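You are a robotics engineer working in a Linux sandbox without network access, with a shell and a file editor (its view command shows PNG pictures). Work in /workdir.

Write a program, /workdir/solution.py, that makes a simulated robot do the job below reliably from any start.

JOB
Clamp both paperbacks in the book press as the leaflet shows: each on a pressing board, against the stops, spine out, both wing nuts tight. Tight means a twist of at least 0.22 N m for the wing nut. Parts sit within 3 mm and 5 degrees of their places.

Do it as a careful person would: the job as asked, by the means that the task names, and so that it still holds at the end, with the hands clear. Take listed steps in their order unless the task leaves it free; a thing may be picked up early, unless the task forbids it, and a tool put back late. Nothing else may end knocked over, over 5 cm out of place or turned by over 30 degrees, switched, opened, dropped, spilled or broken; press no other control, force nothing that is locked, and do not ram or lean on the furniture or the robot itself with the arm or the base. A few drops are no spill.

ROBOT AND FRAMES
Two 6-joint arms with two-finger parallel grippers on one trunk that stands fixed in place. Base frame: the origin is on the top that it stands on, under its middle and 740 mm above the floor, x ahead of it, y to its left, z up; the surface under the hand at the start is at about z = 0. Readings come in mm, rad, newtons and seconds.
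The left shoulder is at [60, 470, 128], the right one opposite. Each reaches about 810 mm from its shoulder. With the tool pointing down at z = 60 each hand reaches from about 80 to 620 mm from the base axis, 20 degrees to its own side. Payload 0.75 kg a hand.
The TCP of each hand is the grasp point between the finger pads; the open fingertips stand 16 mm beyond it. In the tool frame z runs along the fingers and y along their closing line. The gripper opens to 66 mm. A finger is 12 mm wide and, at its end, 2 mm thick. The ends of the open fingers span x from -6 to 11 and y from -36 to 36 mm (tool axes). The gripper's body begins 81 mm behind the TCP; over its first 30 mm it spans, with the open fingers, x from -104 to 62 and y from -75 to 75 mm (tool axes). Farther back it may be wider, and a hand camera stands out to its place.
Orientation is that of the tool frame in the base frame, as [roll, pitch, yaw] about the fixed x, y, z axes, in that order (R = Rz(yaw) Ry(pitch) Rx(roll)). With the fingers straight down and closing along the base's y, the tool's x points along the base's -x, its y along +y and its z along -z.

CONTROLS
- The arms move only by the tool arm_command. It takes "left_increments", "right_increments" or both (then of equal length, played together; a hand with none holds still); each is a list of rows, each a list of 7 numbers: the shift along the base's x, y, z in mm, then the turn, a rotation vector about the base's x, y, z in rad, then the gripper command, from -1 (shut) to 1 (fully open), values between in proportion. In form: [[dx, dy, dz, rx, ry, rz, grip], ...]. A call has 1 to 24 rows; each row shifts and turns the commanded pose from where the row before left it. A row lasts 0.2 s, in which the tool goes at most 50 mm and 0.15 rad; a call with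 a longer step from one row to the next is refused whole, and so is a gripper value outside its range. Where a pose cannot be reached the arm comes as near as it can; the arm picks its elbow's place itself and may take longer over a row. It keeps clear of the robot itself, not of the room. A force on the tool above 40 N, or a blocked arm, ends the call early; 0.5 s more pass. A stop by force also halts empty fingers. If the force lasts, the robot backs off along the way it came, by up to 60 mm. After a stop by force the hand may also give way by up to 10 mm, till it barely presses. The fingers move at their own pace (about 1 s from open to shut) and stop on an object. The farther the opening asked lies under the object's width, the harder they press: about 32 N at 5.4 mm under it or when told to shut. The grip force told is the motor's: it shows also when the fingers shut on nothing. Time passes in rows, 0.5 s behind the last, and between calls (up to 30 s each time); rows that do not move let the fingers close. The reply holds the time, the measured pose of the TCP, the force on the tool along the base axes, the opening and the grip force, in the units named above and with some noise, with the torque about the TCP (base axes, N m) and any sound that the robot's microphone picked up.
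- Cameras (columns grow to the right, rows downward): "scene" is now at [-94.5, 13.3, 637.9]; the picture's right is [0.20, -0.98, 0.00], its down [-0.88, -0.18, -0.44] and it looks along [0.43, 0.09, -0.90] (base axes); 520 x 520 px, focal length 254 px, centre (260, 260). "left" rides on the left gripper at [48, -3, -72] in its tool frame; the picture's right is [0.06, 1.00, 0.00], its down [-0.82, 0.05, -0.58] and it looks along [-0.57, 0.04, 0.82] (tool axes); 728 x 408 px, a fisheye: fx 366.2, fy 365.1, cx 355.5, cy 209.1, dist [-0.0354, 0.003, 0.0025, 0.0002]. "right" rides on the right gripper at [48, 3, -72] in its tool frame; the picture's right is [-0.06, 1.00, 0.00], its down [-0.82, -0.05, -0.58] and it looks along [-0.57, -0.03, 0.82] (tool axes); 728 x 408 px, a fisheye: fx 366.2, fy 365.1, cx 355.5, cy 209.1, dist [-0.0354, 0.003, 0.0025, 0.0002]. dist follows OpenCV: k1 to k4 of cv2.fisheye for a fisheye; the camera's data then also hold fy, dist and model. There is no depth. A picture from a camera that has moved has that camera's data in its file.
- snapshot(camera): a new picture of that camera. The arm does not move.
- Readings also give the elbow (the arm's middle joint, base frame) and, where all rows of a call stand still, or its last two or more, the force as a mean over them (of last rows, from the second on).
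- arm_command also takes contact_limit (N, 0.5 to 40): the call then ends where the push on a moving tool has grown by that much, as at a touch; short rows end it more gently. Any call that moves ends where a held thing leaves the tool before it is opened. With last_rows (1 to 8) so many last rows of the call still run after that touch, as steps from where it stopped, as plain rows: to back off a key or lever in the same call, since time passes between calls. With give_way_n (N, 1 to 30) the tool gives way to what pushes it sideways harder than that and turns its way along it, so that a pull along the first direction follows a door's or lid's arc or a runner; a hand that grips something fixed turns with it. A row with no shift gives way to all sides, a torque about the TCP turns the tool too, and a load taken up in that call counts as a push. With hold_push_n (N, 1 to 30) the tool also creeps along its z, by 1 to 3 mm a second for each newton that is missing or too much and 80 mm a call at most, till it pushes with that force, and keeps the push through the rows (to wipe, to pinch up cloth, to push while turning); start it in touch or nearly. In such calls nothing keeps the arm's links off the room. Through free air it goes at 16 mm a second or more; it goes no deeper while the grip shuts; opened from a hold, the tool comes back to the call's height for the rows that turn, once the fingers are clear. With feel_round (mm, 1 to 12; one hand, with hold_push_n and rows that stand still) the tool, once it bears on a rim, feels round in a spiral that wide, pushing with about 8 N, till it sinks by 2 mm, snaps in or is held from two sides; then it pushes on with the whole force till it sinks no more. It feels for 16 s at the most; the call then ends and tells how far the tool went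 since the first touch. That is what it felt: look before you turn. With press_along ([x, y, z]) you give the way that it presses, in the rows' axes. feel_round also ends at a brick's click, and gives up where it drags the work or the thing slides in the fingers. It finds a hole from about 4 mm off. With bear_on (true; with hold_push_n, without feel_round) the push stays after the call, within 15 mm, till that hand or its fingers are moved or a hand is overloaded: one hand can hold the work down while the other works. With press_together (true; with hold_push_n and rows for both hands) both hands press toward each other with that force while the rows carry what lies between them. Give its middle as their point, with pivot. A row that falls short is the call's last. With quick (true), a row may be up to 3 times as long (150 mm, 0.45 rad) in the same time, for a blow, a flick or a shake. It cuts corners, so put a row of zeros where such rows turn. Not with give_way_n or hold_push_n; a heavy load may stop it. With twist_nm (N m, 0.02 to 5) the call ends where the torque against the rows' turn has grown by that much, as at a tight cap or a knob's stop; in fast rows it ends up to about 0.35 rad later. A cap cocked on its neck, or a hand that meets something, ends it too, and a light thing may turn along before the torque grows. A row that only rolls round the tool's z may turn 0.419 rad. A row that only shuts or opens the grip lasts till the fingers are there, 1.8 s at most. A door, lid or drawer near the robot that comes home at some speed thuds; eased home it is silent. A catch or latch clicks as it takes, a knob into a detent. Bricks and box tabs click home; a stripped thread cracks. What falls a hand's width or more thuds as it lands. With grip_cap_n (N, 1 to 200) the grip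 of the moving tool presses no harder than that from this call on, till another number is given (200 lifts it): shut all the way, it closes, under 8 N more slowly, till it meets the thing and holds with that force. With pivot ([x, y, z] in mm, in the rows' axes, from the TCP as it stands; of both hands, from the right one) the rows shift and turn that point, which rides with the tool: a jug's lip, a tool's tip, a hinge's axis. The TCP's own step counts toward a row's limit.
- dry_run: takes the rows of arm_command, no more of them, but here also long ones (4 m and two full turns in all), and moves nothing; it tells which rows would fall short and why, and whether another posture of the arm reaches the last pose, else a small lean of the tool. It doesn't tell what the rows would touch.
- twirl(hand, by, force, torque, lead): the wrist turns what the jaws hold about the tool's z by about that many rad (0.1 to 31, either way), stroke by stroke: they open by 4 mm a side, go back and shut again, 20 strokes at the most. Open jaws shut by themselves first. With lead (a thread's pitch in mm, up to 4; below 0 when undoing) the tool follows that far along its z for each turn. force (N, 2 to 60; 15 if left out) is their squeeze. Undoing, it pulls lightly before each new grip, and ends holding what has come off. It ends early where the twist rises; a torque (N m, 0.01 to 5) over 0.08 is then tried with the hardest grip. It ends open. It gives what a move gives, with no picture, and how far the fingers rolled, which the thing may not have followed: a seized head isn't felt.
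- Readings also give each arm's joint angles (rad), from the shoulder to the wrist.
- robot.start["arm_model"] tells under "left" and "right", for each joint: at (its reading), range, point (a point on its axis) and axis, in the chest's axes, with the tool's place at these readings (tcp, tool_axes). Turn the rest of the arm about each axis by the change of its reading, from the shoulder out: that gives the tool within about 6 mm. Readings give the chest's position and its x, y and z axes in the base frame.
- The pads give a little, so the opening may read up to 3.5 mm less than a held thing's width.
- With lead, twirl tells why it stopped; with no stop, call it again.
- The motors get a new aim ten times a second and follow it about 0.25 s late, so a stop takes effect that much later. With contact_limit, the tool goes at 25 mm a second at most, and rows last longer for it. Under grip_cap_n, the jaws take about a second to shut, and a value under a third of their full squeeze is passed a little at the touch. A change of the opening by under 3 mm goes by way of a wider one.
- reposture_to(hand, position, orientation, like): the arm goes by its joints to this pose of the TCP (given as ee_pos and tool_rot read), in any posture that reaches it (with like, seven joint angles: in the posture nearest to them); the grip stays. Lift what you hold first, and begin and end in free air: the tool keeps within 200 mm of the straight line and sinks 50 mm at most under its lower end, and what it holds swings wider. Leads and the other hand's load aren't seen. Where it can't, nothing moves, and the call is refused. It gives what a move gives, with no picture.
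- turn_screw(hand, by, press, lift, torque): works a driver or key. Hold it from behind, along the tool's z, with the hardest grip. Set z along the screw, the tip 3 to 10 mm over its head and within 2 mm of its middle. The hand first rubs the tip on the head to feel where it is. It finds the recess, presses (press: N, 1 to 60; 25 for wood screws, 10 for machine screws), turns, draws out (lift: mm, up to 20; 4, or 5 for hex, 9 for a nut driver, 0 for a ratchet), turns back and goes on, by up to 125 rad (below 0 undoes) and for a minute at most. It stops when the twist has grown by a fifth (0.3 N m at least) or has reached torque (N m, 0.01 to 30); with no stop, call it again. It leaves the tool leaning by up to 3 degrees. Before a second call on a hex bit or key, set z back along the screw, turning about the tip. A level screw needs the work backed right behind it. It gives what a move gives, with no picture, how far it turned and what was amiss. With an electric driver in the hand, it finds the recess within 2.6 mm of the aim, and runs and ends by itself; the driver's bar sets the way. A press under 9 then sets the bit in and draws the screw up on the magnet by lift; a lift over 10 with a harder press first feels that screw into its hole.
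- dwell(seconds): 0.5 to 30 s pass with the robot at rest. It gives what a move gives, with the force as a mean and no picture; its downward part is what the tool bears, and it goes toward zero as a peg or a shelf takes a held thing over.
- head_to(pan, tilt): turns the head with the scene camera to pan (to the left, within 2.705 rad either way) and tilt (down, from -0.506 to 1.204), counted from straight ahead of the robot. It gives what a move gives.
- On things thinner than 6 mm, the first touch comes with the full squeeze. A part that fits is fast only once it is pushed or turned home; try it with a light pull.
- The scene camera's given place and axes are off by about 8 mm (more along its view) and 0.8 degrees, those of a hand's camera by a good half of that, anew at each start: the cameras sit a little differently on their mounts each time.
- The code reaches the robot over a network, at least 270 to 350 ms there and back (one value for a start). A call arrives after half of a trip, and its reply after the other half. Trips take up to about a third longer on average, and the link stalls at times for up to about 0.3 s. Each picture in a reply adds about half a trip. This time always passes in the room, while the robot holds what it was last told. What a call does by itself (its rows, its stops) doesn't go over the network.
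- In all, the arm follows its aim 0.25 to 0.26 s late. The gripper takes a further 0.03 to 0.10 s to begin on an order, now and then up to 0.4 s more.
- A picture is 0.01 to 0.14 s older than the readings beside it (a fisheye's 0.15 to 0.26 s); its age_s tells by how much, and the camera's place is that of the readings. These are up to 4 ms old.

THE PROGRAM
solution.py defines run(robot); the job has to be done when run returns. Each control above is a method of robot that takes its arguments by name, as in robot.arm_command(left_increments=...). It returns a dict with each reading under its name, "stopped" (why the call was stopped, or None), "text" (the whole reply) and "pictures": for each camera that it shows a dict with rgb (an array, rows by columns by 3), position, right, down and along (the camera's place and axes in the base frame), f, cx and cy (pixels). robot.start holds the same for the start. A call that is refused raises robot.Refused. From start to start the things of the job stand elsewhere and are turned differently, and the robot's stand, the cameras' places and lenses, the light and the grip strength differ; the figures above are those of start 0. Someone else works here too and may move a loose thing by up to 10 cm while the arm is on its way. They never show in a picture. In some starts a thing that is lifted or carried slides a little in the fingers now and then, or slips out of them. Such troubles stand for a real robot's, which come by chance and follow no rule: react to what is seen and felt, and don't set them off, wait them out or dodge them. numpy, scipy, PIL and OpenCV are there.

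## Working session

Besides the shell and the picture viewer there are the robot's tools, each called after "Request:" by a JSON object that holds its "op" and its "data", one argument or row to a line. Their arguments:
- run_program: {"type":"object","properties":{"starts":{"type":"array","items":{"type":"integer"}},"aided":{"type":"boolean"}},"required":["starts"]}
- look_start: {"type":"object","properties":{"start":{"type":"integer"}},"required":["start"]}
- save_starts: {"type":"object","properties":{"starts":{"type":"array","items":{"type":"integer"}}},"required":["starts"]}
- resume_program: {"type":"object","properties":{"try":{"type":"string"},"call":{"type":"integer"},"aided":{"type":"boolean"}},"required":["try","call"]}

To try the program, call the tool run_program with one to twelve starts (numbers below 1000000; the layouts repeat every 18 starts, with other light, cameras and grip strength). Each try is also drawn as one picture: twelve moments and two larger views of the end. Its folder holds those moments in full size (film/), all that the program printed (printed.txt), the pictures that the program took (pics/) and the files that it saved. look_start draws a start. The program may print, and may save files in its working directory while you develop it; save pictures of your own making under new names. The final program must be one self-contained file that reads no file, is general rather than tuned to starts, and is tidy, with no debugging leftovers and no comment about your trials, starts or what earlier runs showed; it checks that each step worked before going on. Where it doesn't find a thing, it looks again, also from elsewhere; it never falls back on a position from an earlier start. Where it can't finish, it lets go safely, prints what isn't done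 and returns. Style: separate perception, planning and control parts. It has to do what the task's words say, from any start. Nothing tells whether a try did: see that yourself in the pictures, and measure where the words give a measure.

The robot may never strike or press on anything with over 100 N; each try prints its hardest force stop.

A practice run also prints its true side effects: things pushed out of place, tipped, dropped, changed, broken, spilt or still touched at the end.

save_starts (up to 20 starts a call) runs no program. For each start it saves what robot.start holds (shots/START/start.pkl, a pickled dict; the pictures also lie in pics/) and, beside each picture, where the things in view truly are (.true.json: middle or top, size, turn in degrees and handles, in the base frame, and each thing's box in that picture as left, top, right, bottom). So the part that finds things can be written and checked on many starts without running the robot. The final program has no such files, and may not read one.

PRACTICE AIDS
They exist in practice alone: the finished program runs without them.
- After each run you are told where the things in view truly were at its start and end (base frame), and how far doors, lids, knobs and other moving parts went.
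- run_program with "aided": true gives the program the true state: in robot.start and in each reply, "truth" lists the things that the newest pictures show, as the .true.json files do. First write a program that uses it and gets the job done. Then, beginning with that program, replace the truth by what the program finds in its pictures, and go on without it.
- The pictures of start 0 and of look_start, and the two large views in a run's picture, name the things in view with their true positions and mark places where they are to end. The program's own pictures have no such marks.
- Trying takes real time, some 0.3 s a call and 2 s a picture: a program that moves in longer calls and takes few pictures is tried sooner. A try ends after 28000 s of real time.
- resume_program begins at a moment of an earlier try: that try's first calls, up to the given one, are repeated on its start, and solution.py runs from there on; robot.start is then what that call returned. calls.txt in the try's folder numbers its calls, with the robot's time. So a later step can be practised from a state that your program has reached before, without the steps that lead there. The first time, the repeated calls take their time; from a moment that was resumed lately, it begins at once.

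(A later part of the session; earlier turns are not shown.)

```bash
cd /workdir && cat src/c_vision.py src/g_route.py src/d_kin.py
```

```text
# ============================================================================
# Perception: matching shapes with pictures
# ============================================================================

# A colour runs from pale to deep in log(red / green) and log(blue / green), against the table's,
# within a width; then come the middle and the width of its log(brightness).
COLOURS = {
    "blue": ((-0.20, 0.28), (-0.60, 0.55), 0.08, -0.7, 1.6),
    "green": ((-0.28, -0.27), (-0.42, -0.45), 0.13, -0.7, 1.6),
    "pink": ((0.24, 0.07), (0.42, 0.12), 0.075, -0.5, 1.6),
    "board": ((0.21, -0.34), (0.30, -0.50), 0.08, -0.1, 0.6),
    "wood": ((0.22, -0.19), (0.28, -0.26), 0.07, -0.9, 0.7),
    "brass": ((0.22, -0.9), (0.50, -1.9), 0.2, -0.9, 1.8),
    "finger": ((0.0, 0.0), (0.0, 0.1), 0.3, -2.2, 0.9),
    "table": ((0.01, -0.01), (-0.02, 0.04), 0.06, -0.1, 0.38),
}


def log_colours(rgb):
    red, green, blue = np.moveaxis(np.log(cv2.GaussianBlur(np.float32(rgb), (0, 0), 0.6) + 4), 2, 0)
    return np.dstack([red - green, blue - green, green])


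def table_colour(rgb):
    """The commonest bright and nearly grey colour."""
    colours = log_colours(rgb)[::3, ::3].reshape(-1, 3)
    colours = colours[np.abs(colours[:, :2]).max(1) < 0.25]
    return np.median(colours[colours[:, 2] >= np.percentile(colours[:, 2], 75)], axis=0)


class Picture:
    """A camera picture with its lens."""

    def __init__(self, data, white):
        self.data, self.image = data, np.float32(data["rgb"])
        self.colours = log_colours(data["rgb"]) - white
        self.focal = np.array([data["f"], data.get("fy", data["f"])])
        self.centre = np.array([data["cx"], data["cy"]])
        rows, columns = np.indices(self.image.shape[:2])
        self.clear = np.float32(np.hypot(columns - self.centre[0], rows - self.centre[1]) < 375)
        self.clear[:4] = self.clear[-4:] = self.clear[:, :4] = self.clear[:, -4:] = 0
        self.memory = {}

    @property
    def given_pose(self):
        u, _, vt = np.linalg.svd(np.column_stack([self.data[axis] for axis in ("right", "down", "along")]))
        return from_axes(*(u @ vt).T, self.data["position"])

    def stretch(self, angle):
        return np.polyval([*self.data["dist"][::-1], 1], angle ** 2)

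    def project(self, points):
        if "dist" in self.data:
            off = np.hypot(points[..., 0], points[..., 1]) + 1e-9
            angle = np.minimum(np.arctan2(off, points[..., 2]), 1.7)
            scale = angle * self.stretch(angle) / off
        else:
            scale = 1 / np.maximum(points[..., 2], 1)
        return points[..., :2] * scale[..., None] * self.focal + self.centre

    def ray(self, pixel):
        plane = (pixel - self.centre) / self.focal
        off = np.linalg.norm(plane)
        angle = np.arctan(off)
        for _ in range(8 if "dist" in self.data else 0):
            angle = off / self.stretch(angle)
        return np.append(np.sin(angle) * unit(plane), np.cos(angle))

    @staticmethod
    def sample(image, pixels):
        layout = pixels.shape[:-1] + image.shape[2:]
        if not pixels.size:
            return np.zeros(layout)
        return cv2.remap(image, np.float32(pixels).reshape(len(pixels), -1, 2), None, cv2.INTER_LINEAR).reshape(layout)

    def cover(self, points):
        """Leaves out what lies behind the convex body with these corners."""
        pairs = np.array(list(itertools.combinations(points, 2)))
        between = np.linspace(pairs[:, 0], pairs[:, 1], 5).reshape(-1, 3)
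        outline = cv2.convexHull(np.int32(np.round(self.project(between))))
        cv2.fillConvexPoly(self.clear, outline, 0)
        cv2.polylines(self.clear, [outline], True, 0, 9)

    def tint(self, colour):
        """How well each pixel has this colour, from 0 to 1."""
        if colour not in self.memory:
            pale, deep, width, brightness, latitude = COLOURS[colour]
            off, run = self.colours[..., :2] - pale, np.subtract(deep, pale)
            off -= np.clip(off @ run / (run @ run), 0, 1)[..., None] * run
            distance = (off ** 2).sum(2) / width ** 2 + ((self.colours[..., 2] - brightness) / latitude) ** 2
            self.memory[colour] = np.float32(1 / (1 + (distance / 1.6) ** 3))
        return self.memory[colour]

    def slopes(self, colour, blur):
        """The colour's gradient at a scale, 1 on a clean border, and whether the pixel counts."""
        if (colour, blur) not in self.memory:
            weight, smooth = (cv2.GaussianBlur(layer, (0, 0), blur) for layer in (self.clear, self.tint(colour) * self.clear))
            down, across = np.gradient(smooth / np.maximum(weight, 0.02))
            layers = np.dstack([2.5 * blur * across, 2.5 * blur * down, np.ones_like(down)])
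            self.memory[colour, blur] = np.float32(layers * self.clear[..., None])
        return self.memory[colour, blur]


def screened(points, eye, boxes, slack):
    """Which points lie behind one of the boxes, as seen from the eye."""
    way = eye - points
    way = np.where(np.abs(way) < 1e-9, 1e-9, way)[:, None]
    a, b = (boxes[:, 0] + slack - points[:, None]) / way, (boxes[:, 1] - slack - points[:, None]) / way
    enter, leave = np.minimum(a, b).max(2), np.maximum(a, b).min(2)
    return ((enter < leave) & (leave > 0) & (enter < 1)).any(1)


class Sighting:
    """The edges that a shape shows at a pose in the camera's frame, and how they move with it."""

    def __init__(self, picture, shape, pose, screens=(), outline_only=False):
        self.picture, self.shape, self.pose = picture, shape, pose
        eye, edges = inverse(pose)[:3, 3], shape.edges
        view = unit(eye - edges[:, :3])
        one, other = (edges[:, 6:9] * view).sum(1), (edges[:, 9:12] * view).sum(1)
        outline = one * other < 0
        keep = np.where(edges[:, 12] > 0, outline, np.maximum(one, other) > 0.05)
        outline &= edges[:, 13] > 0
        keep &= outline | (not outline_only)
        keep[keep] = ~screened(edges[keep, :3], eye, shape.boxes, 0.4)
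        for screen, place in screens:
            there = inverse(place)
            keep[keep] = ~screened(carry(there @ pose, edges[keep, :3]), there[:3, 3], screen.boxes, 0.2)
        edges, self.outline = edges[keep], outline[keep]
        nudges = [shift(0, 0, 0)] + [from_twist(step) for step in np.diag([1e-2] * 3 + [1e-4] * 3)]
        self.pixels, *moved = picture.project(np.array([carry(pose @ nudge, edges[:, :3]) for nudge in nudges]))
        self.motion = np.stack(moved - self.pixels, axis=2) / ([1e-2] * 3 + [1e-4] * 3)
        self.along = unit((self.motion[..., :3] * edges[:, None, 3:6]).sum(2))
        outward = (self.motion[..., :3] * (edges[:, None, 6:9] + edges[:, None, 9:12])).sum(2)
        self.normals = self.along[:, ::-1] * (1, -1)
        self.normals *= np.where((self.normals * outward).sum(1) < 0, -1, 1)[:, None]
        self.rates = (self.motion * self.normals[..., None]).sum(1)
        self.clear = picture.sample(picture.clear, self.pixels) > 0.9

    def span(self, root):
        """By how many pixels the edges move under twists with this root of their covariance."""
        return np.sqrt(((self.rates @ root) ** 2).sum(1).mean())

    def contrast(self, twists, blur):
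        """For each twist, the evidence that the colour ends at the outline."""
        chosen = np.flatnonzero(self.outline)[::self.outline.sum() // 110 + 1]
        moves = (np.float32(twists) @ np.float32(self.motion[chosen].reshape(-1, 6).T)).reshape(len(twists), -1, 2)
        slopes = self.picture.sample(self.picture.slopes(self.shape.colour, blur), moves + np.float32(self.pixels[chosen]))
        weights = np.column_stack([-self.normals[chosen], np.full(len(chosen), -0.1)])
        return slopes.reshape(len(twists), -1) @ np.float32(weights.ravel()) / max(len(chosen), 1)

    def steepness(self, places):
        """How fast the picture changes across each edge sample, at places half a pixel apart."""
        lines = self.pixels[:, None] + np.r_[places[0] - 0.5, places, places[-1] + 0.5][:, None] * self.normals[:, None]
        profile = sum(self.picture.sample(self.picture.image, lines + side * self.along[:, None]) for side in (-1.5, 0, 1.5)) / 3
        return np.linalg.norm(profile[:, 2:] - profile[:, :-2], axis=2), self.picture.sample(self.picture.clear, lines[:, 1:-1]) > 0.9

    def offsets(self, reach):
        """For each edge sample, how far off the likeliest edge lies in the picture, and its strength."""
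        places = np.arange(-2 * reach - 0.5, 2 * reach + 0.6, 0.5)
        steep, clear = self.steepness(places)
        before, here, after, places = steep[:, :-2], steep[:, 1:-1], steep[:, 2:], places[1:-1]
        peaks = (here >= before) & (here > after) & clear[:, 1:-1]
        merit = peaks * here / (here + 25) * np.exp(-0.5 * (places / reach) ** 2)
        best = np.arange(len(merit)), merit.argmax(1)
        bend = np.minimum(before[best] - 2 * here[best] + after[best], -1e-6)
        offsets = places[best[1]] + 0.5 * np.clip(0.5 * (before[best] - after[best]) / bend, -1, 1)
        return offsets, np.clip((here[best] - 3) / 12, 0, 1) * (merit[best] > 0) * self.clear


def anneal(merit, span, count):
    """The best of random draws from a unit normal that close in till they move the picture by about a pixel."""
    generator, best, scale = np.random.default_rng(0), np.zeros((1, 6)), 1.0
    while True:
        draws = np.vstack([best, best[generator.integers(len(best), size=count)] + scale * generator.normal(size=(count, 6))])
        merits = merit(draws, span * scale) - 0.003 * (draws ** 2).sum(1)
        best = draws[np.argsort(-merits)[:max(4, count // 100)]]
        if span * scale < 2.5:
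            return merits.max(), best[0]
        scale /= 2


def search(picture, shape, pose, covariance, screens=(), count=2400):
    """The pose within the covariance whose outline follows the shape's colour best."""
    sighting, root = Sighting(picture, shape, pose, screens, True), np.linalg.cholesky(covariance)
    if len(sighting.pixels) < 6:
        return -1.0, pose
    size = np.abs(np.linalg.det(np.cov(sighting.pixels.T))) ** 0.25

    def merit(draws, span):
        return sighting.contrast(draws @ root.T, 2 ** int(np.log2(np.clip(min(span, size) / 2.5, 1, 16))))

    best, draw = anneal(merit, sighting.span(root), count)
    return best, pose @ from_twist(root @ draw)


def align(picture, shape, pose, covariance, screens=()):
    """The pose a few pixels off at which the most edges of any colour lie under the shape's."""
    sighting, root = Sighting(picture, shape, pose, screens), np.linalg.cholesky(covariance)
    if sighting.clear.sum() < 6:
        return pose
    root = root * min(1, 6 / sighting.span(root))
    steep, clear = sighting.steepness(np.arange(-20, 20.1, 0.5))
    edges = np.float32(np.where(clear, steep / (steep + 10), 0.3)[sighting.clear])
    rates = np.float32(sighting.rates[sighting.clear] @ root)

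    def merit(draws, span):
        columns = np.clip(np.float32(2 * draws) @ rates.T + 40.5, 0, 80).astype(int)
        return cv2.blur(edges, (2 * int(span / 2) + 1, 1))[np.arange(len(edges)), columns].mean(1)

    return pose @ from_twist(root @ anneal(merit, sighting.span(root), 1200)[1])


class Fit:
    """A shape's pose refined on the picture's edges, with what the picture says about it."""

    def __init__(self, picture, shape, pose, expected, covariance, screens=(), reaches=(4, 3, 2, 2, 1.5, 1.5, 1.2)):
        stiffness = np.linalg.inv(covariance)
        for reach in reaches:
            sighting = Sighting(picture, shape, pose, screens)
            offsets, strength = sighting.offsets(reach)
            pull, step = stiffness @ to_twist(inverse(pose) @ expected), np.zeros(6)
            strength = strength * 2.5 * min(1, 80 / max(strength.sum(), 1))
            for _ in range(4):
                misses = offsets - sighting.rates @ step
                weights = strength / (1 + (2 * misses / reach) ** 2) ** 2
                self.information = sighting.rates.T @ (sighting.rates * weights[:, None])
                step = np.linalg.solve(self.information + stiffness, sighting.rates.T @ (weights * offsets) + pull)
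            pose = pose @ from_twist(step)
        self.pose, self.gradient = pose, sighting.rates.T @ (weights * (offsets - sighting.rates @ step))
        self.surprise = to_twist(inverse(pose) @ expected) @ stiffness @ to_twist(inverse(pose) @ expected)
        self.count = int(sighting.clear.sum())
        self.share = ((np.abs(misses) < 1) & (strength > 0.2 * strength.max(initial=1e-6))).sum() / max(self.count, 1)
        self.contrast = 0.0
        border = sighting.outline & sighting.clear
        if shape.colour and border.any():
            inside, outside = (picture.sample(picture.tint(shape.colour), sighting.pixels[border] + side * sighting.normals[border])
                               for side in (-1.8, 1.8))
            self.contrast = float((inside - outside).mean())
        self.merit, self.support = self.share * self.contrast * min(self.count, 90), self.count * (self.share - 0.5)
        self.good = self.count >= 20 and self.share > 0.55 and self.contrast > (0.04 if self.support > 25 else 0.12)


def match(picture, shape, expected, covariance, screens=()):
    """Finds a shape about its expected pose in the camera's frame."""
    _, pose = search(picture, shape, expected, covariance, screens)
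    _, pose = search(picture, shape, pose, covariance / 16, screens, 800)
    starts = [pose, align(picture, shape, pose, covariance, screens), align(picture, shape, expected, covariance, screens)]
    fits = [Fit(picture, shape, start, expected, covariance, screens) for start in starts]
    return max(fits, key=lambda fit: (fit.good, fit.support - fit.surprise))


def blobs(picture, camera, shape, height, most):
    """Places at a height over the table where the picture has much of a shape's colour."""
    size = np.sort(np.ptp(shape.bounds, axis=0))[1] * picture.focal[0] / (camera[2, 3] * 1.3)
    density = cv2.GaussianBlur(picture.tint(shape.colour) * picture.clear, (0, 0), max(1.5, size / 3))
    window = np.ones((2 * int(size / 2) + 5,) * 2)
    peaks = np.argwhere((density == cv2.dilate(density, window)) & (density > 0.06))
    places = []
    for row, column in peaks[np.argsort(-density[tuple(peaks.T)])]:
        ray = camera[:3, :3] @ picture.ray(np.array([column, row]))
        place = camera[:3, 3] + ray * (height - camera[2, 3]) / min(ray[2], -1e-3)
        if 40 < place[0] < 760 and abs(place[1]) < 680:
            places.append(place)
    return places[:most]


def discover(picture, camera, shape, rests, screens=(), most=8):
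    """Fits of a shape that lies anywhere in view in one of these resting poses, the best first."""
    middle, trials = shape.bounds.mean(0), []
    size = np.linalg.norm(np.ptp(shape.bounds, axis=0))
    for rest in rests:
        centre = carry(rest, middle)
        doubt = spread((size / 10, size / 10, 4), (1, 1, 7), inverse(rest) @ shift(centre))
        for place, yaw in itertools.product(blobs(picture, camera, shape, centre[2], most), np.arange(0, 360, 20) * DEG):
            pose = inverse(camera) @ shift(place) @ turn(yaw * Z) @ shift(-centre) @ rest
            trials.append((*search(picture, shape, pose, doubt, screens, 250), doubt))
    fits, tried = [], []
    for _, pose, doubt in sorted(trials, key=lambda trial: -trial[0]):
        gaps = [separation(pose, other) for other in tried]
        if len(tried) < 12 and all(distance > size / 8 or angle > 0.5 for distance, angle in gaps):
            tried.append(pose)
            fits.append(match(picture, shape, pose, doubt / 2, screens))
    return sorted(fits, key=lambda fit: -fit.merit)


def title_first(picture, pose):
    """A book's pose in the camera's frame, turned over if the title on its spine isn't at the -x end."""
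    spine = np.array([[(end * x, -BOOK_WIDTH / 2, z) for x in range(8, 53, 2) for z in (-2, 0, 2)] for end in (-1, 1)])
    busy = picture.sample(np.float32(picture.colours[..., 2]), picture.project(carry(pose, spine))).std(1)
    return pose if busy[0] > busy[1] else pose @ turn(np.pi * Y)


def rack_under(green, pink):
    """The pose of the parts holder if the books at these poses stand in it, else None."""
    across = (pink - green)[:3, 3]
    normals = [np.sign(book[:3, 2] @ across) * book[:3, 2] for book in (green, pink)]
    if abs(np.linalg.norm(across) - 55) > 12 or max(angle_between(normal, across) for normal in normals) > 0.35:
        return None
    frame = flat(*(green + pink)[:2, 3] / 2, 0, np.arctan2(*np.sum(normals, axis=0)[1::-1]))
    return frame @ shift(*-np.mean(list(RACK_SLOTS.values()), axis=0), 0)


def find_leaflet(picture, camera):
    """The pose of a sheet with three rows of three dark drawings, or None."""
    brightness = np.float32(picture.colours[..., 2])
    darkness = cv2.morphologyEx(brightness, cv2.MORPH_BLACKHAT, np.ones((25, 25)))
    ink = cv2.GaussianBlur(np.clip(darkness / 0.4, 0, 1), (0, 0), 1.5)
    places = np.array(list(itertools.product(range(300, 800, 8), range(-500, 500, 8), [0])))
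    marks = np.vstack([leaflet_marks(0, 0), leaflet_marks(-52, -22), leaflet_marks(52, -22)])
    best, found = 0.62, None
    for yaw in np.arange(-150, -29, 5) * DEG:
        points = carry(inverse(camera), places[:, None] + carry(turn(yaw * Z), marks))
        seen = picture.sample(ink, picture.project(points))
        merit = seen[:, :9].mean(1) - seen[:, 9:].mean(1)
        if merit.max() > best:
            best, found = merit.max(), flat(*places[merit.argmax()], yaw)
    return found


# ============================================================================
# Planning: room to move
# ============================================================================

def box_distance(points, boxes):
    """The least distance of the points from the boxes; below 0 if one is inside."""
    out = np.abs(points[:, None] - boxes.mean(1)) - np.ptp(boxes, axis=1) / 2
    return (np.linalg.norm(np.maximum(out, 0), axis=2) + np.minimum(out.max(2), 0)).min()


def clearance(shape, pose, other, other_pose, enough=40.0):
    """The distance between two solids, up to what is enough."""
    least, relative = enough, inverse(other_pose) @ pose
    for one, two, seen in ((shape, other, relative), (other, shape, inverse(relative))):
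        points = carry(seen, one.hull)
        points = points[((points > two.bounds[0] - enough) & (points < two.bounds[1] + enough)).all(1)]
        if len(points):
            least = min(least, box_distance(points, two.boxes))
    return least


class Router:
    """Finds free ways for an arm among the things, the robot's body and the other arm."""

    SPARE_REACH, SPARE_ANGLE = 24.0, 0.1

    def __init__(self, world):
        self.world, self.body = world, body_shape([drive.arm.shoulder for drive in world.drives.values()])
        self.forearm = forearm_shape(world.drives["left"].arm.fore)

    def limbs(self, hand, joints, gap, load=None):
        """The solids of an arm at these readings; load is a shape with its pose in the tool frame."""
        frames = self.world.drives[hand].arm.frames(joints + self.world.values[hand, "offsets"])
        tool = frames[-1] @ self.world.values[hand, "slack"]
        solids = [(hand_shape(round(gap)), tool), (self.forearm, frames[2])]
        return solids + ([(load[0], tool @ load[1])] if load else [])

    def load(self, hand):
        thing = self.world.held(hand)
        return (thing.shape, self.world.values[thing]) if thing else None

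    def obstacles(self, but=(), beside=None):
        """The solids in the room; with a hand named, also the arm that works beside it."""
        world = self.world
        solids = [(thing.shape, world.pose(thing)) for thing in world.things if thing not in but and not world.holder(thing)]
        for hand, drive in world.drives.items():
            if beside not in (hand, None):
                solids += self.limbs(hand, drive.joints, drive.gap, self.load(hand))
        return solids + [(self.body, np.eye(4))]

    @staticmethod
    def room(solids, obstacles, floor=0.0):
        heights = [carry(pose, shape.hull)[:, 2].min() - floor for shape, pose in solids]
        return min(heights + [clearance(*solid, *obstacle) for solid in solids for obstacle in obstacles])

    def allows(self, hand, joints, spare):
        within = self.world.drives[hand].arm.room(joints) > self.SPARE_ANGLE
        return (spare > self.SPARE_REACH) & within & (joints[..., 4] > 0.25) & (np.abs(joints[..., 3]) < 2.2)

    def line(self, hand, start, goal):
        """Joint readings along the straight way between two tool poses."""
        distance, angle = separation(start, goal)
        count = int(max(distance / 6, angle / 0.04)) + 2
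        return self.world.joints_for(hand, [blend(start, goal, share) for share in np.linspace(0, 1, count)])[0]

    def drawn_in(self, hand, pose):
        """A tool pose moved towards the shoulder as far as the arm's reach asks."""
        inward = unit((self.world.drives[hand].arm.shoulder - carry(pose, -200 * Z)) * (1, 1, 0))
        poses = np.array([shift(drawn * inward) @ pose for drawn in range(0, 200, 4)])
        return poses[np.argmax(self.world.joints_for(hand, poses)[1] > self.SPARE_REACH)]

    def way_out(self, hand, pose, height, aside):
        """The way from a tool pose up to a height and then aside towards the arm's shoulder, as legs."""
        top = self.drawn_in(hand, shift(max(height - pose[2, 3], 0) * Z) @ pose)
        outward = np.sign(self.world.drives[hand].arm.shoulder[1]) * Y
        return [self.line(hand, pose, top), self.line(hand, top, self.drawn_in(hand, shift(aside * outward) @ top))]

    def ways(self, hand, goal):
        """Ways to a tool pose as legs of joint readings: direct, over ever greater heights, and round by the shoulder."""
        arm = self.world.drives[hand].arm
        for aside, height, detour in itertools.product((0, 130), (0, 200, 260, 320, 380), (False, True)):
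            out, back = (self.way_out(hand, pose, height, aside) for pose in (self.world.tool(hand), goal))
            corners = [out[-1][-1], back[-1][-1]]
            if detour:
                middle = np.mean(corners, axis=0)
                corners.insert(1, np.array([middle[0], -0.45, 1.75, 0, 1.75, middle[5]]))
            across = [np.linspace(a, b, int(np.abs(a - b).max() / 0.03) + 2) for a, b in zip(corners, corners[1:])]
            legs = out + across + [leg[::-1] for leg in back[::-1]]
            legs = [leg for leg in legs if np.ptp(leg, axis=0).max() > 1e-4] or legs[-1:]
            if all(np.abs(np.diff(leg, axis=0)).max() < 0.3 and arm.room(leg).min() > 0 for leg in legs):
                yield legs

    def route(self, hand, goal):
        """The first way to a tool pose that keeps the widest margin; None if all are too tight."""
        drive, obstacles, load = self.world.drives[hand], self.obstacles(beside=hand), self.load(hand)

        @functools.cache
        def room_and_place(joints):
            joints = np.array(joints)
            return self.room(self.limbs(hand, joints, drive.gap, load), obstacles, 25.0), drive.arm.tool(joints)[:3, 3]

        ends = [room_and_place(tuple(joints)) for joints in (drive.joints, self.world.joints_for(hand, goal)[0])]

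        def free(joints, margin):
            room, place = room_and_place(tuple(joints))
            return room >= min([margin] + [near - 3 + margin / 160 * np.linalg.norm(place - end) for near, end in ends])

        ways = list(self.ways(hand, goal))
        for margin, legs in itertools.product((25, 15, 8), ways):
            if all(free(joints, margin) for joints in np.vstack(legs)[::3]):
                return legs
        return None


class Kinematics:
    """Closed-form model of one arm, taken from the robot's own description of it.

    Its joint angles are the readings with their signs made alike for both arms.
    """

    def __init__(self, model, chest):
        self.used = [i for i, axis in enumerate(model["axis"]) if any(axis)]
        frame, axes, points = shift(chest), [], []
        for i in self.used:
            axis, point = unit(model["axis"][i]), np.array(model["point"][i])
            axes.append(frame[:3, :3] @ axis)
            points.append(carry(frame, point))
            frame = frame @ turn(-model["at"][i] * axis, point)
        tool = frame @ from_axes(*model["tool_axes"], model["tcp"])
        self.signs = np.sign(np.sum(axes, axis=1))
        self.limits = np.sort(np.array(model["range"])[self.used] * self.signs[:, None])
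        self.shoulder = points[1]
        self.upper = (points[2] - points[1]) * (1, 0, 1)
        self.fore = np.linalg.norm(points[4] - points[2])
        self.hand = np.linalg.norm(tool[:3, 3] - points[4])
        self.flange = np.round(tool[:3, :3])
        self.span = np.linalg.norm(self.upper) + self.fore

    def frames(self, joints):
        """Poses of the six links, each with its origin on its joint, and of the tool."""
        frame, result = shift(self.shoulder), []
        offsets = (0 * Z, 0 * Z, self.upper, 0 * Z, self.fore * Z, 0 * Z)
        for angle, axis, offset in zip(joints, (Z, Y, Y, Z, Y, Z), offsets):
            frame = frame @ shift(offset) @ turn(angle * axis)
            result.append(frame)
        return result + [frame @ from_axes(*self.flange.T, self.hand * Z)]

    def tool(self, joints):
        return self.frames(joints)[-1]

    def screws(self, joints):
        """Base-frame twists of the tool for a unit turn of each joint, as columns."""
        return np.column_stack([adjoint(frame)[:, column] for frame, column in zip(self.frames(joints), (5, 4, 4, 5, 4, 5))])

    def solve(self, poses):
        """Elbow-up joint angles for one pose or many, and the reach that is left over."""
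        poses = np.asarray(poses)
        arm = poses[..., :3, 3] - self.hand * poses[..., :3, 2] - self.shoulder
        radius, length = np.hypot(arm[..., 0], arm[..., 1]), np.linalg.norm(arm, axis=-1)
        upper, crook = np.linalg.norm(self.upper), np.arctan2(self.upper[0], self.upper[2])
        bend = np.arccos(np.clip((length ** 2 - upper ** 2 - self.fore ** 2) / (2 * upper * self.fore), -1, 1))
        rise = np.arctan2(radius, arm[..., 2]) - np.arctan2(self.fore * np.sin(bend), upper + self.fore * np.cos(bend))
        heading = np.arctan2(arm[..., 1], arm[..., 0])
        forearm = Rotation.from_euler("ZY", np.stack([heading, rise + bend], -1)).as_matrix()
        wrist = np.swapaxes(forearm, -1, -2) @ poses[..., :3, :3] @ self.flange.T
        joints = np.stack([heading, rise - crook, bend + crook,
                           np.arctan2(wrist[..., 1, 2], wrist[..., 0, 2]),
                           np.arccos(np.clip(wrist[..., 2, 2], -1, 1)),
                           np.arctan2(wrist[..., 2, 1], -wrist[..., 2, 0])], -1)
        return joints, self.span - length

    def room(self, joints):
        """The least distance of any joint from its end stops."""
        return np.minimum(joints - self.limits[:, 0], self.limits[:, 1] - joints).min(-1)
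```

```bash
cd /workdir && cat dev/dbg.py dev/e1.py dev/q1.py dev/q2.py dev/plan_test.py dev/mock.py mock.sh; grep -n "def book_face" -A28 /tmp/src_025/i_plan.py; grep -n "def push_book" -A42 /tmp/src_025/k_job.py
```

```text
import time,pickle
np.set_printoptions(suppress=True,precision=1,linewidth=190)
_log=open('log.txt','w');_t0=time.time();_S={}
def log(*a):
    print('[%3d]'%_S.get('n',0),*a,file=_log);_log.flush()
def tw(T): return to_twist(T)*[1,1,1,1/DEG,1/DEG,1/DEG]
_call=Link.call
def _c(self,control,**k):
    r=_call(self,control,**k);_S['n']=_S.get('n',0)+1;_S['link']=self
    if r.get('stopped'): log('STOPPED',control,r['stopped'])
    for w in('thud','click','crack','sound'):
        if w in r.get('text',''): log('SOUND',[l for l in r['text'].split('\n') if w in l]);break
    if r.get('truth'): _S.setdefault('truth',{}).update({n:[t for t in r['truth'] if t['name']==n] for n in{t['name'] for t in r['truth']}})
    return r
Link.call=_c
def truth(name):
    return [(t['centre'],t['yaw'],t['tilt']) for t in _S.get('truth',{}).get(name,[])]
_pic=Eyes.picture
def _p(self,name,**k):
    p=_pic(self,name,**k);p.n=_S['n'];p.k=_S['k']=_S.get('k',0)+1;p.over=p.data['rgb'][:,:,::-1].copy();return p
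Eyes.picture=_p
def _draw(p,shape,T,col,screens=()):
    s=Sighting(p,shape,T,screens)
    for x in s.pixels[s.clear]: cv2.circle(p.over,tuple((x*8).round().astype(int)),6,col,-1,cv2.LINE_AA,3)
    cv2.imwrite('ov_%04d_%s.jpg'%(p.n,p.name),p.over[::-1,::-1] if p.name!='scene' else p.over,[1,88])
_match=match
def match(picture,shape,expected,cov,screens=()):
    f=_match(picture,shape,expected,cov,screens)
    if _S.get('record'):
        with open('matches.pkl','ab') as o: pickle.dump(dict(n=picture.n,k=picture.k,name=picture.name,clear=np.packbits(picture.clear>0),white=_S['job'].eyes.white[picture.name],what=_S.get('what'),colour=shape.colour,expected=expected,cov=cov,screens=[(a.boxes,b) for a,b in screens],pose=f.pose,share=f.share,count=f.count,contrast=f.contrast),o)
    _S.setdefault('fits',[]).append(f);return f
_see=Eyes.see
def _s(self,p,thing,**k):
    _S['what']=thing.name;w=self.world;rel=w.relation(p.name,p,thing);P0=w.pose(thing);_S['fits']=[];sc=self.screens(p,[thing]);cov=w.covariance.copy()
    f=_see(self,p,thing,**k);g=f or _S['fits'][0]
    c2=w.covariance;w.covariance=cov;chi=w.weigh(g,rel)[2];w.covariance=c2
    _draw(p,thing.shape,g.pose,(0,0,255) if f else (255,0,255),sc)
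    _S['what']=None;P=w.pose(thing);mid=shift(thing.shape.bounds.mean(0))
    log(' see',p.name,thing.name,'OK' if f else 'FAIL',' '.join('(%d %.2f %.2f)'%(x.count,x.share,x.contrast) for x in _S['fits']),'chi %.0f'%chi,'d',tw(inverse(rel[0]@mid)@g.pose@mid),'at',(P@mid)[:3,3],'yaw %.1f'%(yaw_of(P)/DEG),'up',P[:3,2]/DEG,('held %s'%tw(_S['job'].grasps[w.holder(thing)].pose@w.values[thing]) if w.holder(thing) else ''))
    return f
Eyes.see=_s
def state(h,goal=None,tag=''):
    d=h.drive;P=h.pose
    log(tag,h.name,'at',P[:3,3],('err %s %s'%(P[:3,3]-goal[:3,3],rotation_of(P@inverse(goal))/DEG) if goal is not None else ''),'F',d.read('contact_force'),'T',np.array2string(d.read('torque'),precision=2),'gap',d.gap,d.read('grasp_force'))
def calib(w):
    for h in HANDS: log(h,'off',w.values[h,'offsets']/DEG,'sd',np.sqrt(np.diag(w.covariance)[w.slots[h,'offsets']])/DEG,'mount',tw(inverse(MOUNTS[h])@w.values[h,'mount']),'slack',tw(w.values[h,'slack']))
    log('scene',tw(w.values['scene']))

_leg=Planner.next_leg
def _l(self,thing,targets,between=()):
    t=time.process_time();r=_leg(self,thing,targets,between)
    log('PLAN',thing.name,'places',len(between),'%.1fs'%(time.process_time()-t),r and (r.hand,'grasp',[i for i,g in enumerate(thing.grasps) if g is r.grasp],'final' if r.final else 'via',tw(r.stop.poses[0])))
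    return r
Planner.next_leg=_l
def everything(j): return [j.press,j.leaflet]+j.boards+j.books+[j.platen]+j.nuts+[j.rack]
def save(j,tag):
    E=everything(j);k=lambda x:E.index(x) if isinstance(x,Thing) else x;w=j.world
    d=dict(values={k(a):v for a,v in w.values.items()},slots={k(a):v for a,v in w.slots.items()},cov=w.covariance,carrier={k(a):k(b) for a,b in w.carrier.items()},last=w.last,
      drives={h:(x.aim,x.sag,x.opening,x.lead) for h,x in w.drives.items()},readings={a:v for a,v in j.link.readings.items() if a!='truth'},white=j.eyes.white,pixels={k(a):v for a,v in j.eyes.pixels.items()},grasps={h:tuple(g) for h,g in j.grasps.items()},n=_S['n'],extra=_S.get('extra'))
    pickle.dump(d,open('%s.pkl'%tag,'wb'));log('SAVED',tag,'call',_S['n'])
def load(robot,path):
    d=pickle.load(open(path,'rb'))
    class R:
        start={**d['readings'],**{k:v for k,v in robot.start.items() if k!='pictures'},'pictures':pickle.load(open('/workdir/shots/0/start.pkl','rb'))['pictures']}
        def __getattr__(s,n): return getattr(robot,n)
    j=Job(R());E=everything(j);k=lambda x:E[x] if isinstance(x,int) else x;w=j.world
    w.values={k(a):v for a,v in d['values'].items()};w.slots={k(a):v for a,v in d['slots'].items()};w.covariance=d['cov'];w.carrier={k(a):k(b) for a,b in d['carrier'].items()};w.last=d['last']
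    for h,x in w.drives.items():
        x.aim,x.sag,x.opening,x.lead=d['drives'][h];log(h,'joint diff',(x.joints-np.array(d['readings'][h+'_joint angles'])[x.arm.used]*x.arm.signs)*1000)
    j.eyes.white=d['white'];j.eyes.pixels={k(a):v for a,v in d['pixels'].items()};j.grasps={h:Grasp(*g) for h,g in d['grasps'].items()};_S['n']=d['n'];_S['job']=j;_S['extra']=d.get('extra')
    return j

_follow=Drive.follow
def _fo(self,path,touching=False,**k):
    q0=self.joints;r=_follow(self,path,touching,**k)
    if _S.get('record'):
        with open('drive.pkl','ab') as o: pickle.dump(dict(n=_S['n'],hand=self.hand,q0=q0,goal=np.array(path[-1]),before=np.array(path[max(-2,-len(path))]),q=self.joints,aim=self.aim,sag=self.sag,touching=touching,F=self.read('contact_force'),T=self.read('torque'),tool=self.arm.tool(self.joints),screws=self.arm.screws(self.joints),held=getattr(_S['job'].world.held(self.hand),'name',None)),o)
    return r
Drive.follow=_fo

import traceback
_print=print
def print(*a,**k):
    _print(*a,**k)
    if 'file' not in k: log('PRINT',*a)
def _wrap(cls,name,before=None,after=None):
    f=getattr(cls,name)
    @functools.wraps(f)
    def g(self,*a,**k):
        if before: before(self,*a,**k)
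        r=f(self,*a,**k)
        if after: after(self,r,*a,**k)
        return r
    setattr(cls,name,g)
def _ch(j,r,hand,*a,**k):
    t=j.world.held(hand.name);state(hand,None,'hold')
    if np.hypot(*j.in_press(t)[:2,3])<160: log('   in press',t.name,tw(j.in_press(t)),'holes %s'%j.holes(t)[:,2] if t in j.boards+[j.platen] else '')
_wrap(Job,'check_hold',after=_ch)
_wrap(Job,'inspect',after=lambda j,r,h,t:log('INSPECT',t.name,r,tw(j.in_press(t))))
_wrap(Job,'push_book',before=lambda j,b,h:log('PUSH',j.misfit(b,h)/(1,1,DEG)))
_wrap(Job,'slide_book',before=lambda j,b,w,*a:log('SLIDE',w,a))
_wrap(Job,'seat_book',after=lambda j,r,b,h:log('SEATED',j.misfit(b,h)/(1,1,DEG)))
_wrap(Job,'get_clear',before=lambda j,h:state(h,None,'CLEAR'))
_wrap(Job,'calibrate',after=lambda j,r:calib(j.world))
_wrap(Job,'scan',after=lambda j,r,*a:log('SCAN',[(t.name[:5],list(map(round,j.middle_of(t))),round(yaw_of(j.world.pose(t))/DEG)) for t in j.world.things if t not in j.world.carrier]))
_wrap(Planner,'turner',after=lambda p,r,n:_S.__setitem__('turner',r))
def _rn(j,h,n):
    _S['rolls']=[];_S['j6']=h.drive.joints[5];_S['off']=(inverse(j.world.pose(n))@h.pose@shift(16*Z))[:3,3]
_wrap(Job,'reach_nut',after=_rn)
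_wrap(Drive,'roll',after=lambda d,r,a,*x,**k:_S.setdefault('rolls',[]).append('%.0f:%.2f'%((d.joints[5]-_S.get('j6',0))/DEG,d.twist)))
_wrap(Job,'turn_nut',after=lambda j,r,n,limit=None:log('TURN',j.nuts.index(n),_S['turner'][0],'lean %.0f'%(np.linalg.norm(_S['turner'][1])/DEG),'limit',limit,r,'level %.1f'%j.nut_level(n),'off',_S['off'],' '.join(_S['rolls'])))
def _at(j,step):
    _S['job']=j;_S['step']=_S.get('step',-1)+1;log('STEP',_S['step'],getattr(step,'func',step).__name__,'t',j.link.readings['time_s'],'cpu %.0f'%time.process_time())
    if _S['step']: save(j,'step%d'%_S['step'])
_wrap(Job,'attempt',before=_at)
_run=run
def run(robot):
    _S['step']=-1;_S['n']=0;_S['record']=type(robot).__name__!='Mock'
    try: _run(robot)
    except Exception: print(traceback.format_exc()[-700:])
def resume(robot,path,step):
    j=load(robot,path);steps=j.steps()[step:];_S['step']=step-1
    try:
        while steps and j.attempt(steps[0][1]): steps.pop(0)
        j.leave();print('left',len(steps))
    except Exception: print(traceback.format_exc()[-700:])
_wrap(Job,'examine',after=lambda j,r,kind,*a:log('EXAMINE',[(t.name[:5],list(map(round,j.middle_of(t))),round(yaw_of(j.world.pose(t))/DEG),round(j.world.pose(t)[2,2],2)) for t in kind if t in j.world.values]))
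def star(size):
    k=np.arange(1,23);r=size*np.interp(k,(0,2,19,22),(0,1,1,0))*np.sin(k*2*np.pi/7);h=0.15*k+_S['rng'].uniform(0,6.3)
    return np.column_stack([r*np.cos(h),r*np.sin(h),0.4*size*np.interp(k,(0,2,19,22),(0,1,1,0))*np.sin(0.65*k)/130])
VAR=[('circle1.4/7',wiggle,1.4,7),('star3.5/4',star,3.5,4),('star3.5/7',star,3.5,7),('star5/5',star,5,5),('star2.5/2',star,2.5,2)]
_lp=Job.lower_plate
def lower_plate(j,hand,plate,height):
    rng=_S['rng']
    if height==BED:
      for t in range(20):
        name,pat,size,force=VAR[t%5];a=rng.uniform(0,6.3);c=np.array([2*np.cos(a),2*np.sin(a),rng.normal()*.25*DEG])
        hand.glide(j.plate_goal(hand,110,*c),pace=4.,touching=True)
        hand.glide(j.plate_goal(hand,100.5,*c),pace=4.,touching=True,push=-2*Z);j.check_hold(hand,j.stack)
        n=0
        while j.plate_level(plate)>99.9 and n<3:
            n+=1;hand.trace([j.plate_goal(hand,100,*p) for p in c+pat(size)],push=-force*Z);j.check_hold(hand,j.stack)
        log('LEDGE',name,'n',n,'passed',j.plate_level(plate)<=99.9,j.holes(plate)[:,2])
    _lp(j,hand,plate,height)
Job.lower_plate=lower_plate
def seat_book(j,book,height):
    rng=_S['rng']
    if book not in j.stack: j.lay_book(book,height)
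    def slide(way,force):
        a=j.misfit(book,height);n=_S['n'];j.slide_book(book,np.array([*way,0]),force);b=j.misfit(book,height)
        log('SLID force',force,'way',np.array(way),'went',(b-a)/(1,1,DEG),'now',b/(1,1,DEG),'calls',_S['n']-n)
    def push():
        a=j.misfit(book,height);j.push_book(book,height);b=j.misfit(book,height);log('PUSHED from',a/(1,1,DEG),'to',b/(1,1,DEG))
    x,y,_=j.misfit(book,height);slide((-x,-y-5),7.);push()
    for force in (7.,4.,10.):
        slide((rng.choice([-1,1])*rng.uniform(3,6),0),force);slide((-j.misfit(book,height)[0],0),force)
    push()
Job.seat_book=seat_book
def run(robot):
    _S['step']=-1;_S['n']=0;_S['record']=False;_S['rng']=np.random.default_rng(1)
    try:
        j=Job(robot)
        for _,s in j.steps()[:3]:
            if not j.attempt(s): break
        j.leave()
    except Exception: print(traceback.format_exc()[-700:])
exec(open('/workdir/dev/plan_test.py').read())
for s in range(18):
    j,bare=make(s);w=j.world;P=w.pose(j.press);out=[]
    for book,h in ((j.books[0],59),(j.books[1],88)):
        w.place(j.boards[0],flat(0,0,h-9,0),1,1,j.press);w.place(book,book_seat(book,h),1,1,j.press)
        for side in (-1,1):
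            face=P@book_seat(book,h)@book_face(side);res=[]
            for flip in (1,-1):
                ok=[]
                for lean in (22,10,0,-10,-20,-30):
                    for hand in HANDS:
                        tool=turn(lean*DEG*X)@pointing(0*Z,-flip*X,-Z)
                        tool=shift(0*Z-carry(tool,(-3 if flip>0 else 7.5,0,FINGERTIP)))@tool
                        n,_=j.planner.choose([(0,hand,[face@shift(y*Y)@tool for y in (-11,0)])],[book])
                        if n: ok.append(lean);break
                    if ok: break
                res.append(ok[0] if ok else None)
            out.append(res)
    _print(s,out)
exec(open('/workdir/dev/plan_test.py').read())
for s in range(18):
    j,bare=make(s);w=j.world;P=w.pose(j.press);out=[]
    for k,(book,h) in enumerate(((j.books[0],59),(j.books[1],88))):
        w.place(j.boards[k],flat(0,0,h-9,0),1,1,j.press)
        T=book_stops(P,book,h);leg=j.planner.next_leg(book,T);via=''
        if not leg:
            leg=j.planner.next_leg(book,T,j.planner.free_places(book,bare));via='via '
            if leg: w.place(book,leg.stop.poses[0],1,1);leg=j.planner.next_leg(book,T)
        if leg:
            tilt=angle_between(leg.stop.poses[0][:3,2],Z)/DEG
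            obs=j.router.obstacles([book]+j.stack)
            room=[j.router.room(j.router.limbs(leg.hand,q,66),obs,-50) for q in w.joints_for(leg.hand,leg.stop.poses@leg.grasp.pose)[0]]
            out.append('%s%s g%d tilt %.0f room %s'%(via,leg.hand,[i for i,g in enumerate(book.grasps) if g is leg.grasp][0],tilt,np.round(room)))
        else: out.append(None)
        w.place(book,book_seat(book,h),1,1,j.press)
    _print(s,out)
import os,sys;os.makedirs('/tmp/w',exist_ok=True);os.chdir('/tmp/w')
import json,glob
src=open('/workdir/solution.py').read();exec(src)
def log(*a):pass
def layout(s):
    T={}
    for f in glob.glob(f'/workdir/shots/{s}/pics/*.true.json'):
        for t in json.load(open(f))['things']: T[(t['name'],tuple(t['centre']))]=t
    return list(T.values())
def truepose(t):
    x,y,z=t['centre'];n=t['name'];a=t['yaw']*DEG
    if 'paperback' in n: return flat(x,y,z-.5,a-np.pi/2)@STANDING
    T=flat(x,y,z,a)
    if n=='wing nut' and t['tilt']>30: T=T@turn(t['tilt']*DEG*X)
    return T@shift(0,0,-t['size'][2]/2)
def make(s):
    class R: start=pickle.load(open(f'/workdir/shots/{s}/start.pkl','rb'))
    j=Job(R());w=j.world;L=layout(s);by=lambda n:[t for t in L if t['name']==n]
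    for n,ths in(('press base',[j.press]),('pressing board',j.boards),('green paperback',j.books[:1]),('pink paperback',j.books[1:]),('press platen',[j.platen]),('wing nut',j.nuts),('book press leaflet',[j.leaflet])):
        for t,th in zip(by(n),ths): w.place(th,truepose(t),1,1)
    if j.leaflet not in w.values: w.place(j.leaflet,flat(540 if s==6 else 630,100,0,-np.pi/2),1,1)
    h=by('press parts holder')[0];w.place(j.rack,flat(*h['centre'][:2],0,h['yaw']*DEG),1,1)
    boxes=[(inverse(flat(*t['centre'],t['yaw']*DEG)),np.array(t['size'][:2])/2+18) for t in L if t['name'] in('press base','press parts holder','board rest','book press leaflet','press platen')]
    def bare(p):
        ok=(np.hypot(p[...,0],p[...,1])>66)&((p[...,0]>0)|(abs(p[...,1])>70))&(p[...,0]>-80)
        for T,h in boxes: ok&=(np.abs(carry(T,p)[...,:2])>h).any(-1)
        return ok
    return j,bare
import sys;args=sys.argv[1:];__name__='x'
exec(open('/workdir/dev/plan_test.py').read())
VERB=args and args[0]=='-v'
def log(*a):
    if VERB: _print(*a)
    elif a[0]=='PLAN' and a[-1]: _print(a[1][:2]+':'+a[-1][0][0].upper()+str(a[-1][2]),end=' ')
    elif a[0]=='TURN' and _S.get('lt')!=(a[1],a[3]) and a[5] is None: _S['lt']=(a[1],a[3]);_print(a[2][0],a[3],end=' ')
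if VERB: args=args[1:]
class Mock:
    Refused=Exception
    def __init__(s,k):
        s.start=pickle.load(open(f'/workdir/shots/{k}/start.pkl','rb'));s.r={a:b for a,b in s.start.items() if a!='pictures'};s.k=k;s.rows=0;s.calls=0
        s.arm={h:Kinematics(s.r['arm_model'][h],s.r['chest position']) for h in HANDS}
        s.T={h:s.arm[h].tool(np.array(s.r[h+'_joint angles'])[s.arm[h].used]*s.arm[h].signs) for h in HANDS}
    def arm_command(s,**k):
        s.calls+=1
        for h in HANDS:
            rows=k.get(h+'_increments',[]);assert len(rows)<=24
            for r in rows:
                s.rows+=1;assert np.linalg.norm(r[:3])<=50 and np.linalg.norm(r[3:6])<=.419,r
                T=turn(r[3:6])@s.T[h];T[:3,3]=s.T[h][:3,3]+r[:3];s.T[h]=T
                q,sp=s.arm[h].solve(T)
                if (sp<0 or s.arm[h].room(q)<0) and not hasattr(s,'said'): s.said=1;print('  OUT OF REACH',h,sp,q,sys._getframe(5).f_code.co_name)
                s.r[h+'_joint angles']=list(np.insert(q*s.arm[h].signs,2,0));g=33*(r[6]+1)
                if g<1:
                    j=_S['job'];w=j.world;th=w.held(h)
                    g=j.grasps[h].width if th else min([(np.dot((1,60),separation(w.pose(t)@x.pose,T)),x.width) for t in w.things for x in t.grasps])[1]
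                s.r[h+'_finger_gap']=g
            if rows:
                j=_S['job'];tz=0;T=s.T[h]
                for n in j.nuts:
                    if n in j.stack and separation(j.world.pose(n),T)[0]<38 and j.nut_level(n)<121.9 and rows[0][3:6]@T[:3,2]>0: tz=.5
                s.r[h+'_torque']=list(-tz*T[:3,2])
        return dict(s.r)
    def reposture_to(s,**k): return dict(s.r)
    def head_to(s,**k): return dict(s.r)
    def dwell(s,**k): return dict(s.r)
    def snapshot(s,camera): s.calls+=1;return dict(stopped=None,pictures=s.start['pictures'])
Drive.BAND=Drive.BAND*1e-6
class FP:
    def __init__(s,n): s.name=n;s.given_pose=np.eye(4)
Eyes.picture=lambda s,n,**k:(s.link.call('snapshot',camera=n),FP(n))[1];Eyes.see=lambda s,p,t,**k:True;Eyes.check_fingers=lambda s,h:True
def _f(s,p,things,floors=None):
    j=_S['job'];E=everything(j)
    for t in things:
        if t not in s.world.values: s.world.place(t,_S['w0'].values[_S['E0'][E.index(t)]],1,1);s.pixels[t]=15 if p.name=='scene' and t in j.nuts else 99
Eyes.find=_f
def find_leaflet(p,c): return _S['w0'].values[_S['E0'][1]]
def save(*a):pass
if os.path.exists('/workdir/dev/mock_extra.py'): exec(open('/workdir/dev/mock_extra.py').read())
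for k in map(int,args):
    j0,bare=make(k);_S['w0']=j0.world;_S['E0']=everything(j0);Eyes.bare_table=lambda s,p:bare
    m=Mock(k);t=time.time();run(m);print('start',k,'calls',m.calls,'rows',m.rows,'%.0fs'%(time.time()-t),flush=True)
#!/bin/bash
export OMP_NUM_THREADS=1 OPENBLAS_NUM_THREADS=1
(python /workdir/dev/mock.py 0 1 2 3 4 5 6 7 8 > /tmp/a.txt 2>&1 & python /workdir/dev/mock.py 9 10 11 12 13 14 15 16 17 > /tmp/b.txt 2>&1; wait); cat /tmp/a.txt /tmp/b.txt
191:def book_face(side):
192-    """In a book's frame, the middle of its spine (side 0) or of an end, with y pointing into the book."""
193-    return flat(side * BOOK_LENGTH / 2, 0, 0, side * np.pi / 2) if side else shift(0, -BOOK_WIDTH / 2, 0)
194-
195-
196-def pushes(face, short):
197-    """Ways to push a face to this pose with both fingertips, from so far short of it."""
198-    options = []
199-    for hand, lean in itertools.product(HANDS, np.array([0, 10, 22, 35, 50, 60]) * DEG):
200-        tool = turn(lean * X) @ pointing(0 * Z, -X, -Z)
201-        tool = shift(-2 * Z - carry(tool, (-3, 0, FINGERTIP))) @ tool
202-        options.append((4 * abs(lean - 22 * DEG), hand, [face @ shift(y * Y) @ tool for y in (-short, 0)]))
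203-    return options
204-
205-
206-def on_stud(side, level, yaw=0.0):
207-    return flat(side * STUD_X, 0, level, yaw)
208-
209-
210-def nut_stops(press, sides):
211-    """A nut on one of these studs at any turn: where its thread starts, and over the stud."""
212-    return [Stop(press @ np.array([on_stud(side, level, yaw) for level in (THREAD_START, STUD_TOP + 8, STUD_TOP + 24)]), 0.0)
213-            for side in sides for yaw in np.arange(0, 360, 15) * DEG]
214-
215-
216-def between_wings(nut, lean):
217-    """The tool pose with the fingertips on either side of a nut's hub, leaning by a rotation vector."""
218-    height = 11 + 9 * np.linalg.norm(lean)
219-    return shift(carry(nut, height * Z)) @ turn(lean) @ flat(0, 0, FINGERTIP, yaw_of(nut)) @ pointing(0 * Z, Y, -Z)
142:    def push_book(self, book, height, side):
143-        """Pushes a book's spine till the fore edge is stopped, or an end till it lies in the middle."""
144-        world, seat = self.world, book_seat(book, height)
145-        x, y, yaw = self.misfit(book, height)
146-        ended = seat @ (shift(0, y, 0) if side else shift(x, 0, 0))
147-        short = (side * x if side else -y) + 33 * abs(yaw) + 7
148-        name, tools = self.planner.choose(pushes(world.pose(self.press) @ ended @ book_face(side), short), [book])
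149-        if not name:
150-            return False
151-        hand, tool = self.use(name), inverse(world.pose(self.press) @ ended @ book_face(side)) @ tools[1]
152-
153-        def goal(ahead, up=0.0):
154-            return world.pose(self.press) @ ended @ book_face(side) @ shift(0, ahead, up) @ tool
155-
156-        hand.travel(goal(-short - 15, 55))
157-        hand.drive.open_to(Drive.OPEN)
158-        require(self.eyes.look(name, self.press, besides=self.stack[1:]), "the press is out of sight")
159-        hand.settle(goal(-short), 1.2, 3)
160-        if side:
161-            hand.glide(goal(-1.9), pace=1.5)
162-            hand.glide(goal(-0.4), pace=1.0)
163-        else:
164-            hand.glide(goal(2.5), pace=2.5, touching=True)
165-        hand.glide(goal(-12), goal(-25, 55))
166-        self.stow(book, ended)
167-        world.doubt(book, world.upright(book, (2, 2, 0), (0, 0, 2)))
168-        self.inspect(hand, book)
169-        return True
170-
171-    def seat_book(self, book, height):
172-        """Lays a book on its board and brings it against the stops and to the middle."""
173-        if book not in self.stack:
174-            self.lay_book(book, height)
175-        for _ in range(4):
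176-            require(self.push_book(book, height, 0), f"no hand reaches the spine of the {book.name}")
177-            x, y, yaw = self.misfit(book, height)
178-            if abs(x) > 1.6 and self.push_book(book, height, np.sign(x)):
179-                continue
180-            if abs(x) < 3 and y > -4.0 and abs(yaw) < 2 * DEG:
181-                return
182-        raise Trouble(f"the {book.name} doesn't come to its place")
183-
184-    # ---- Wing nuts
```

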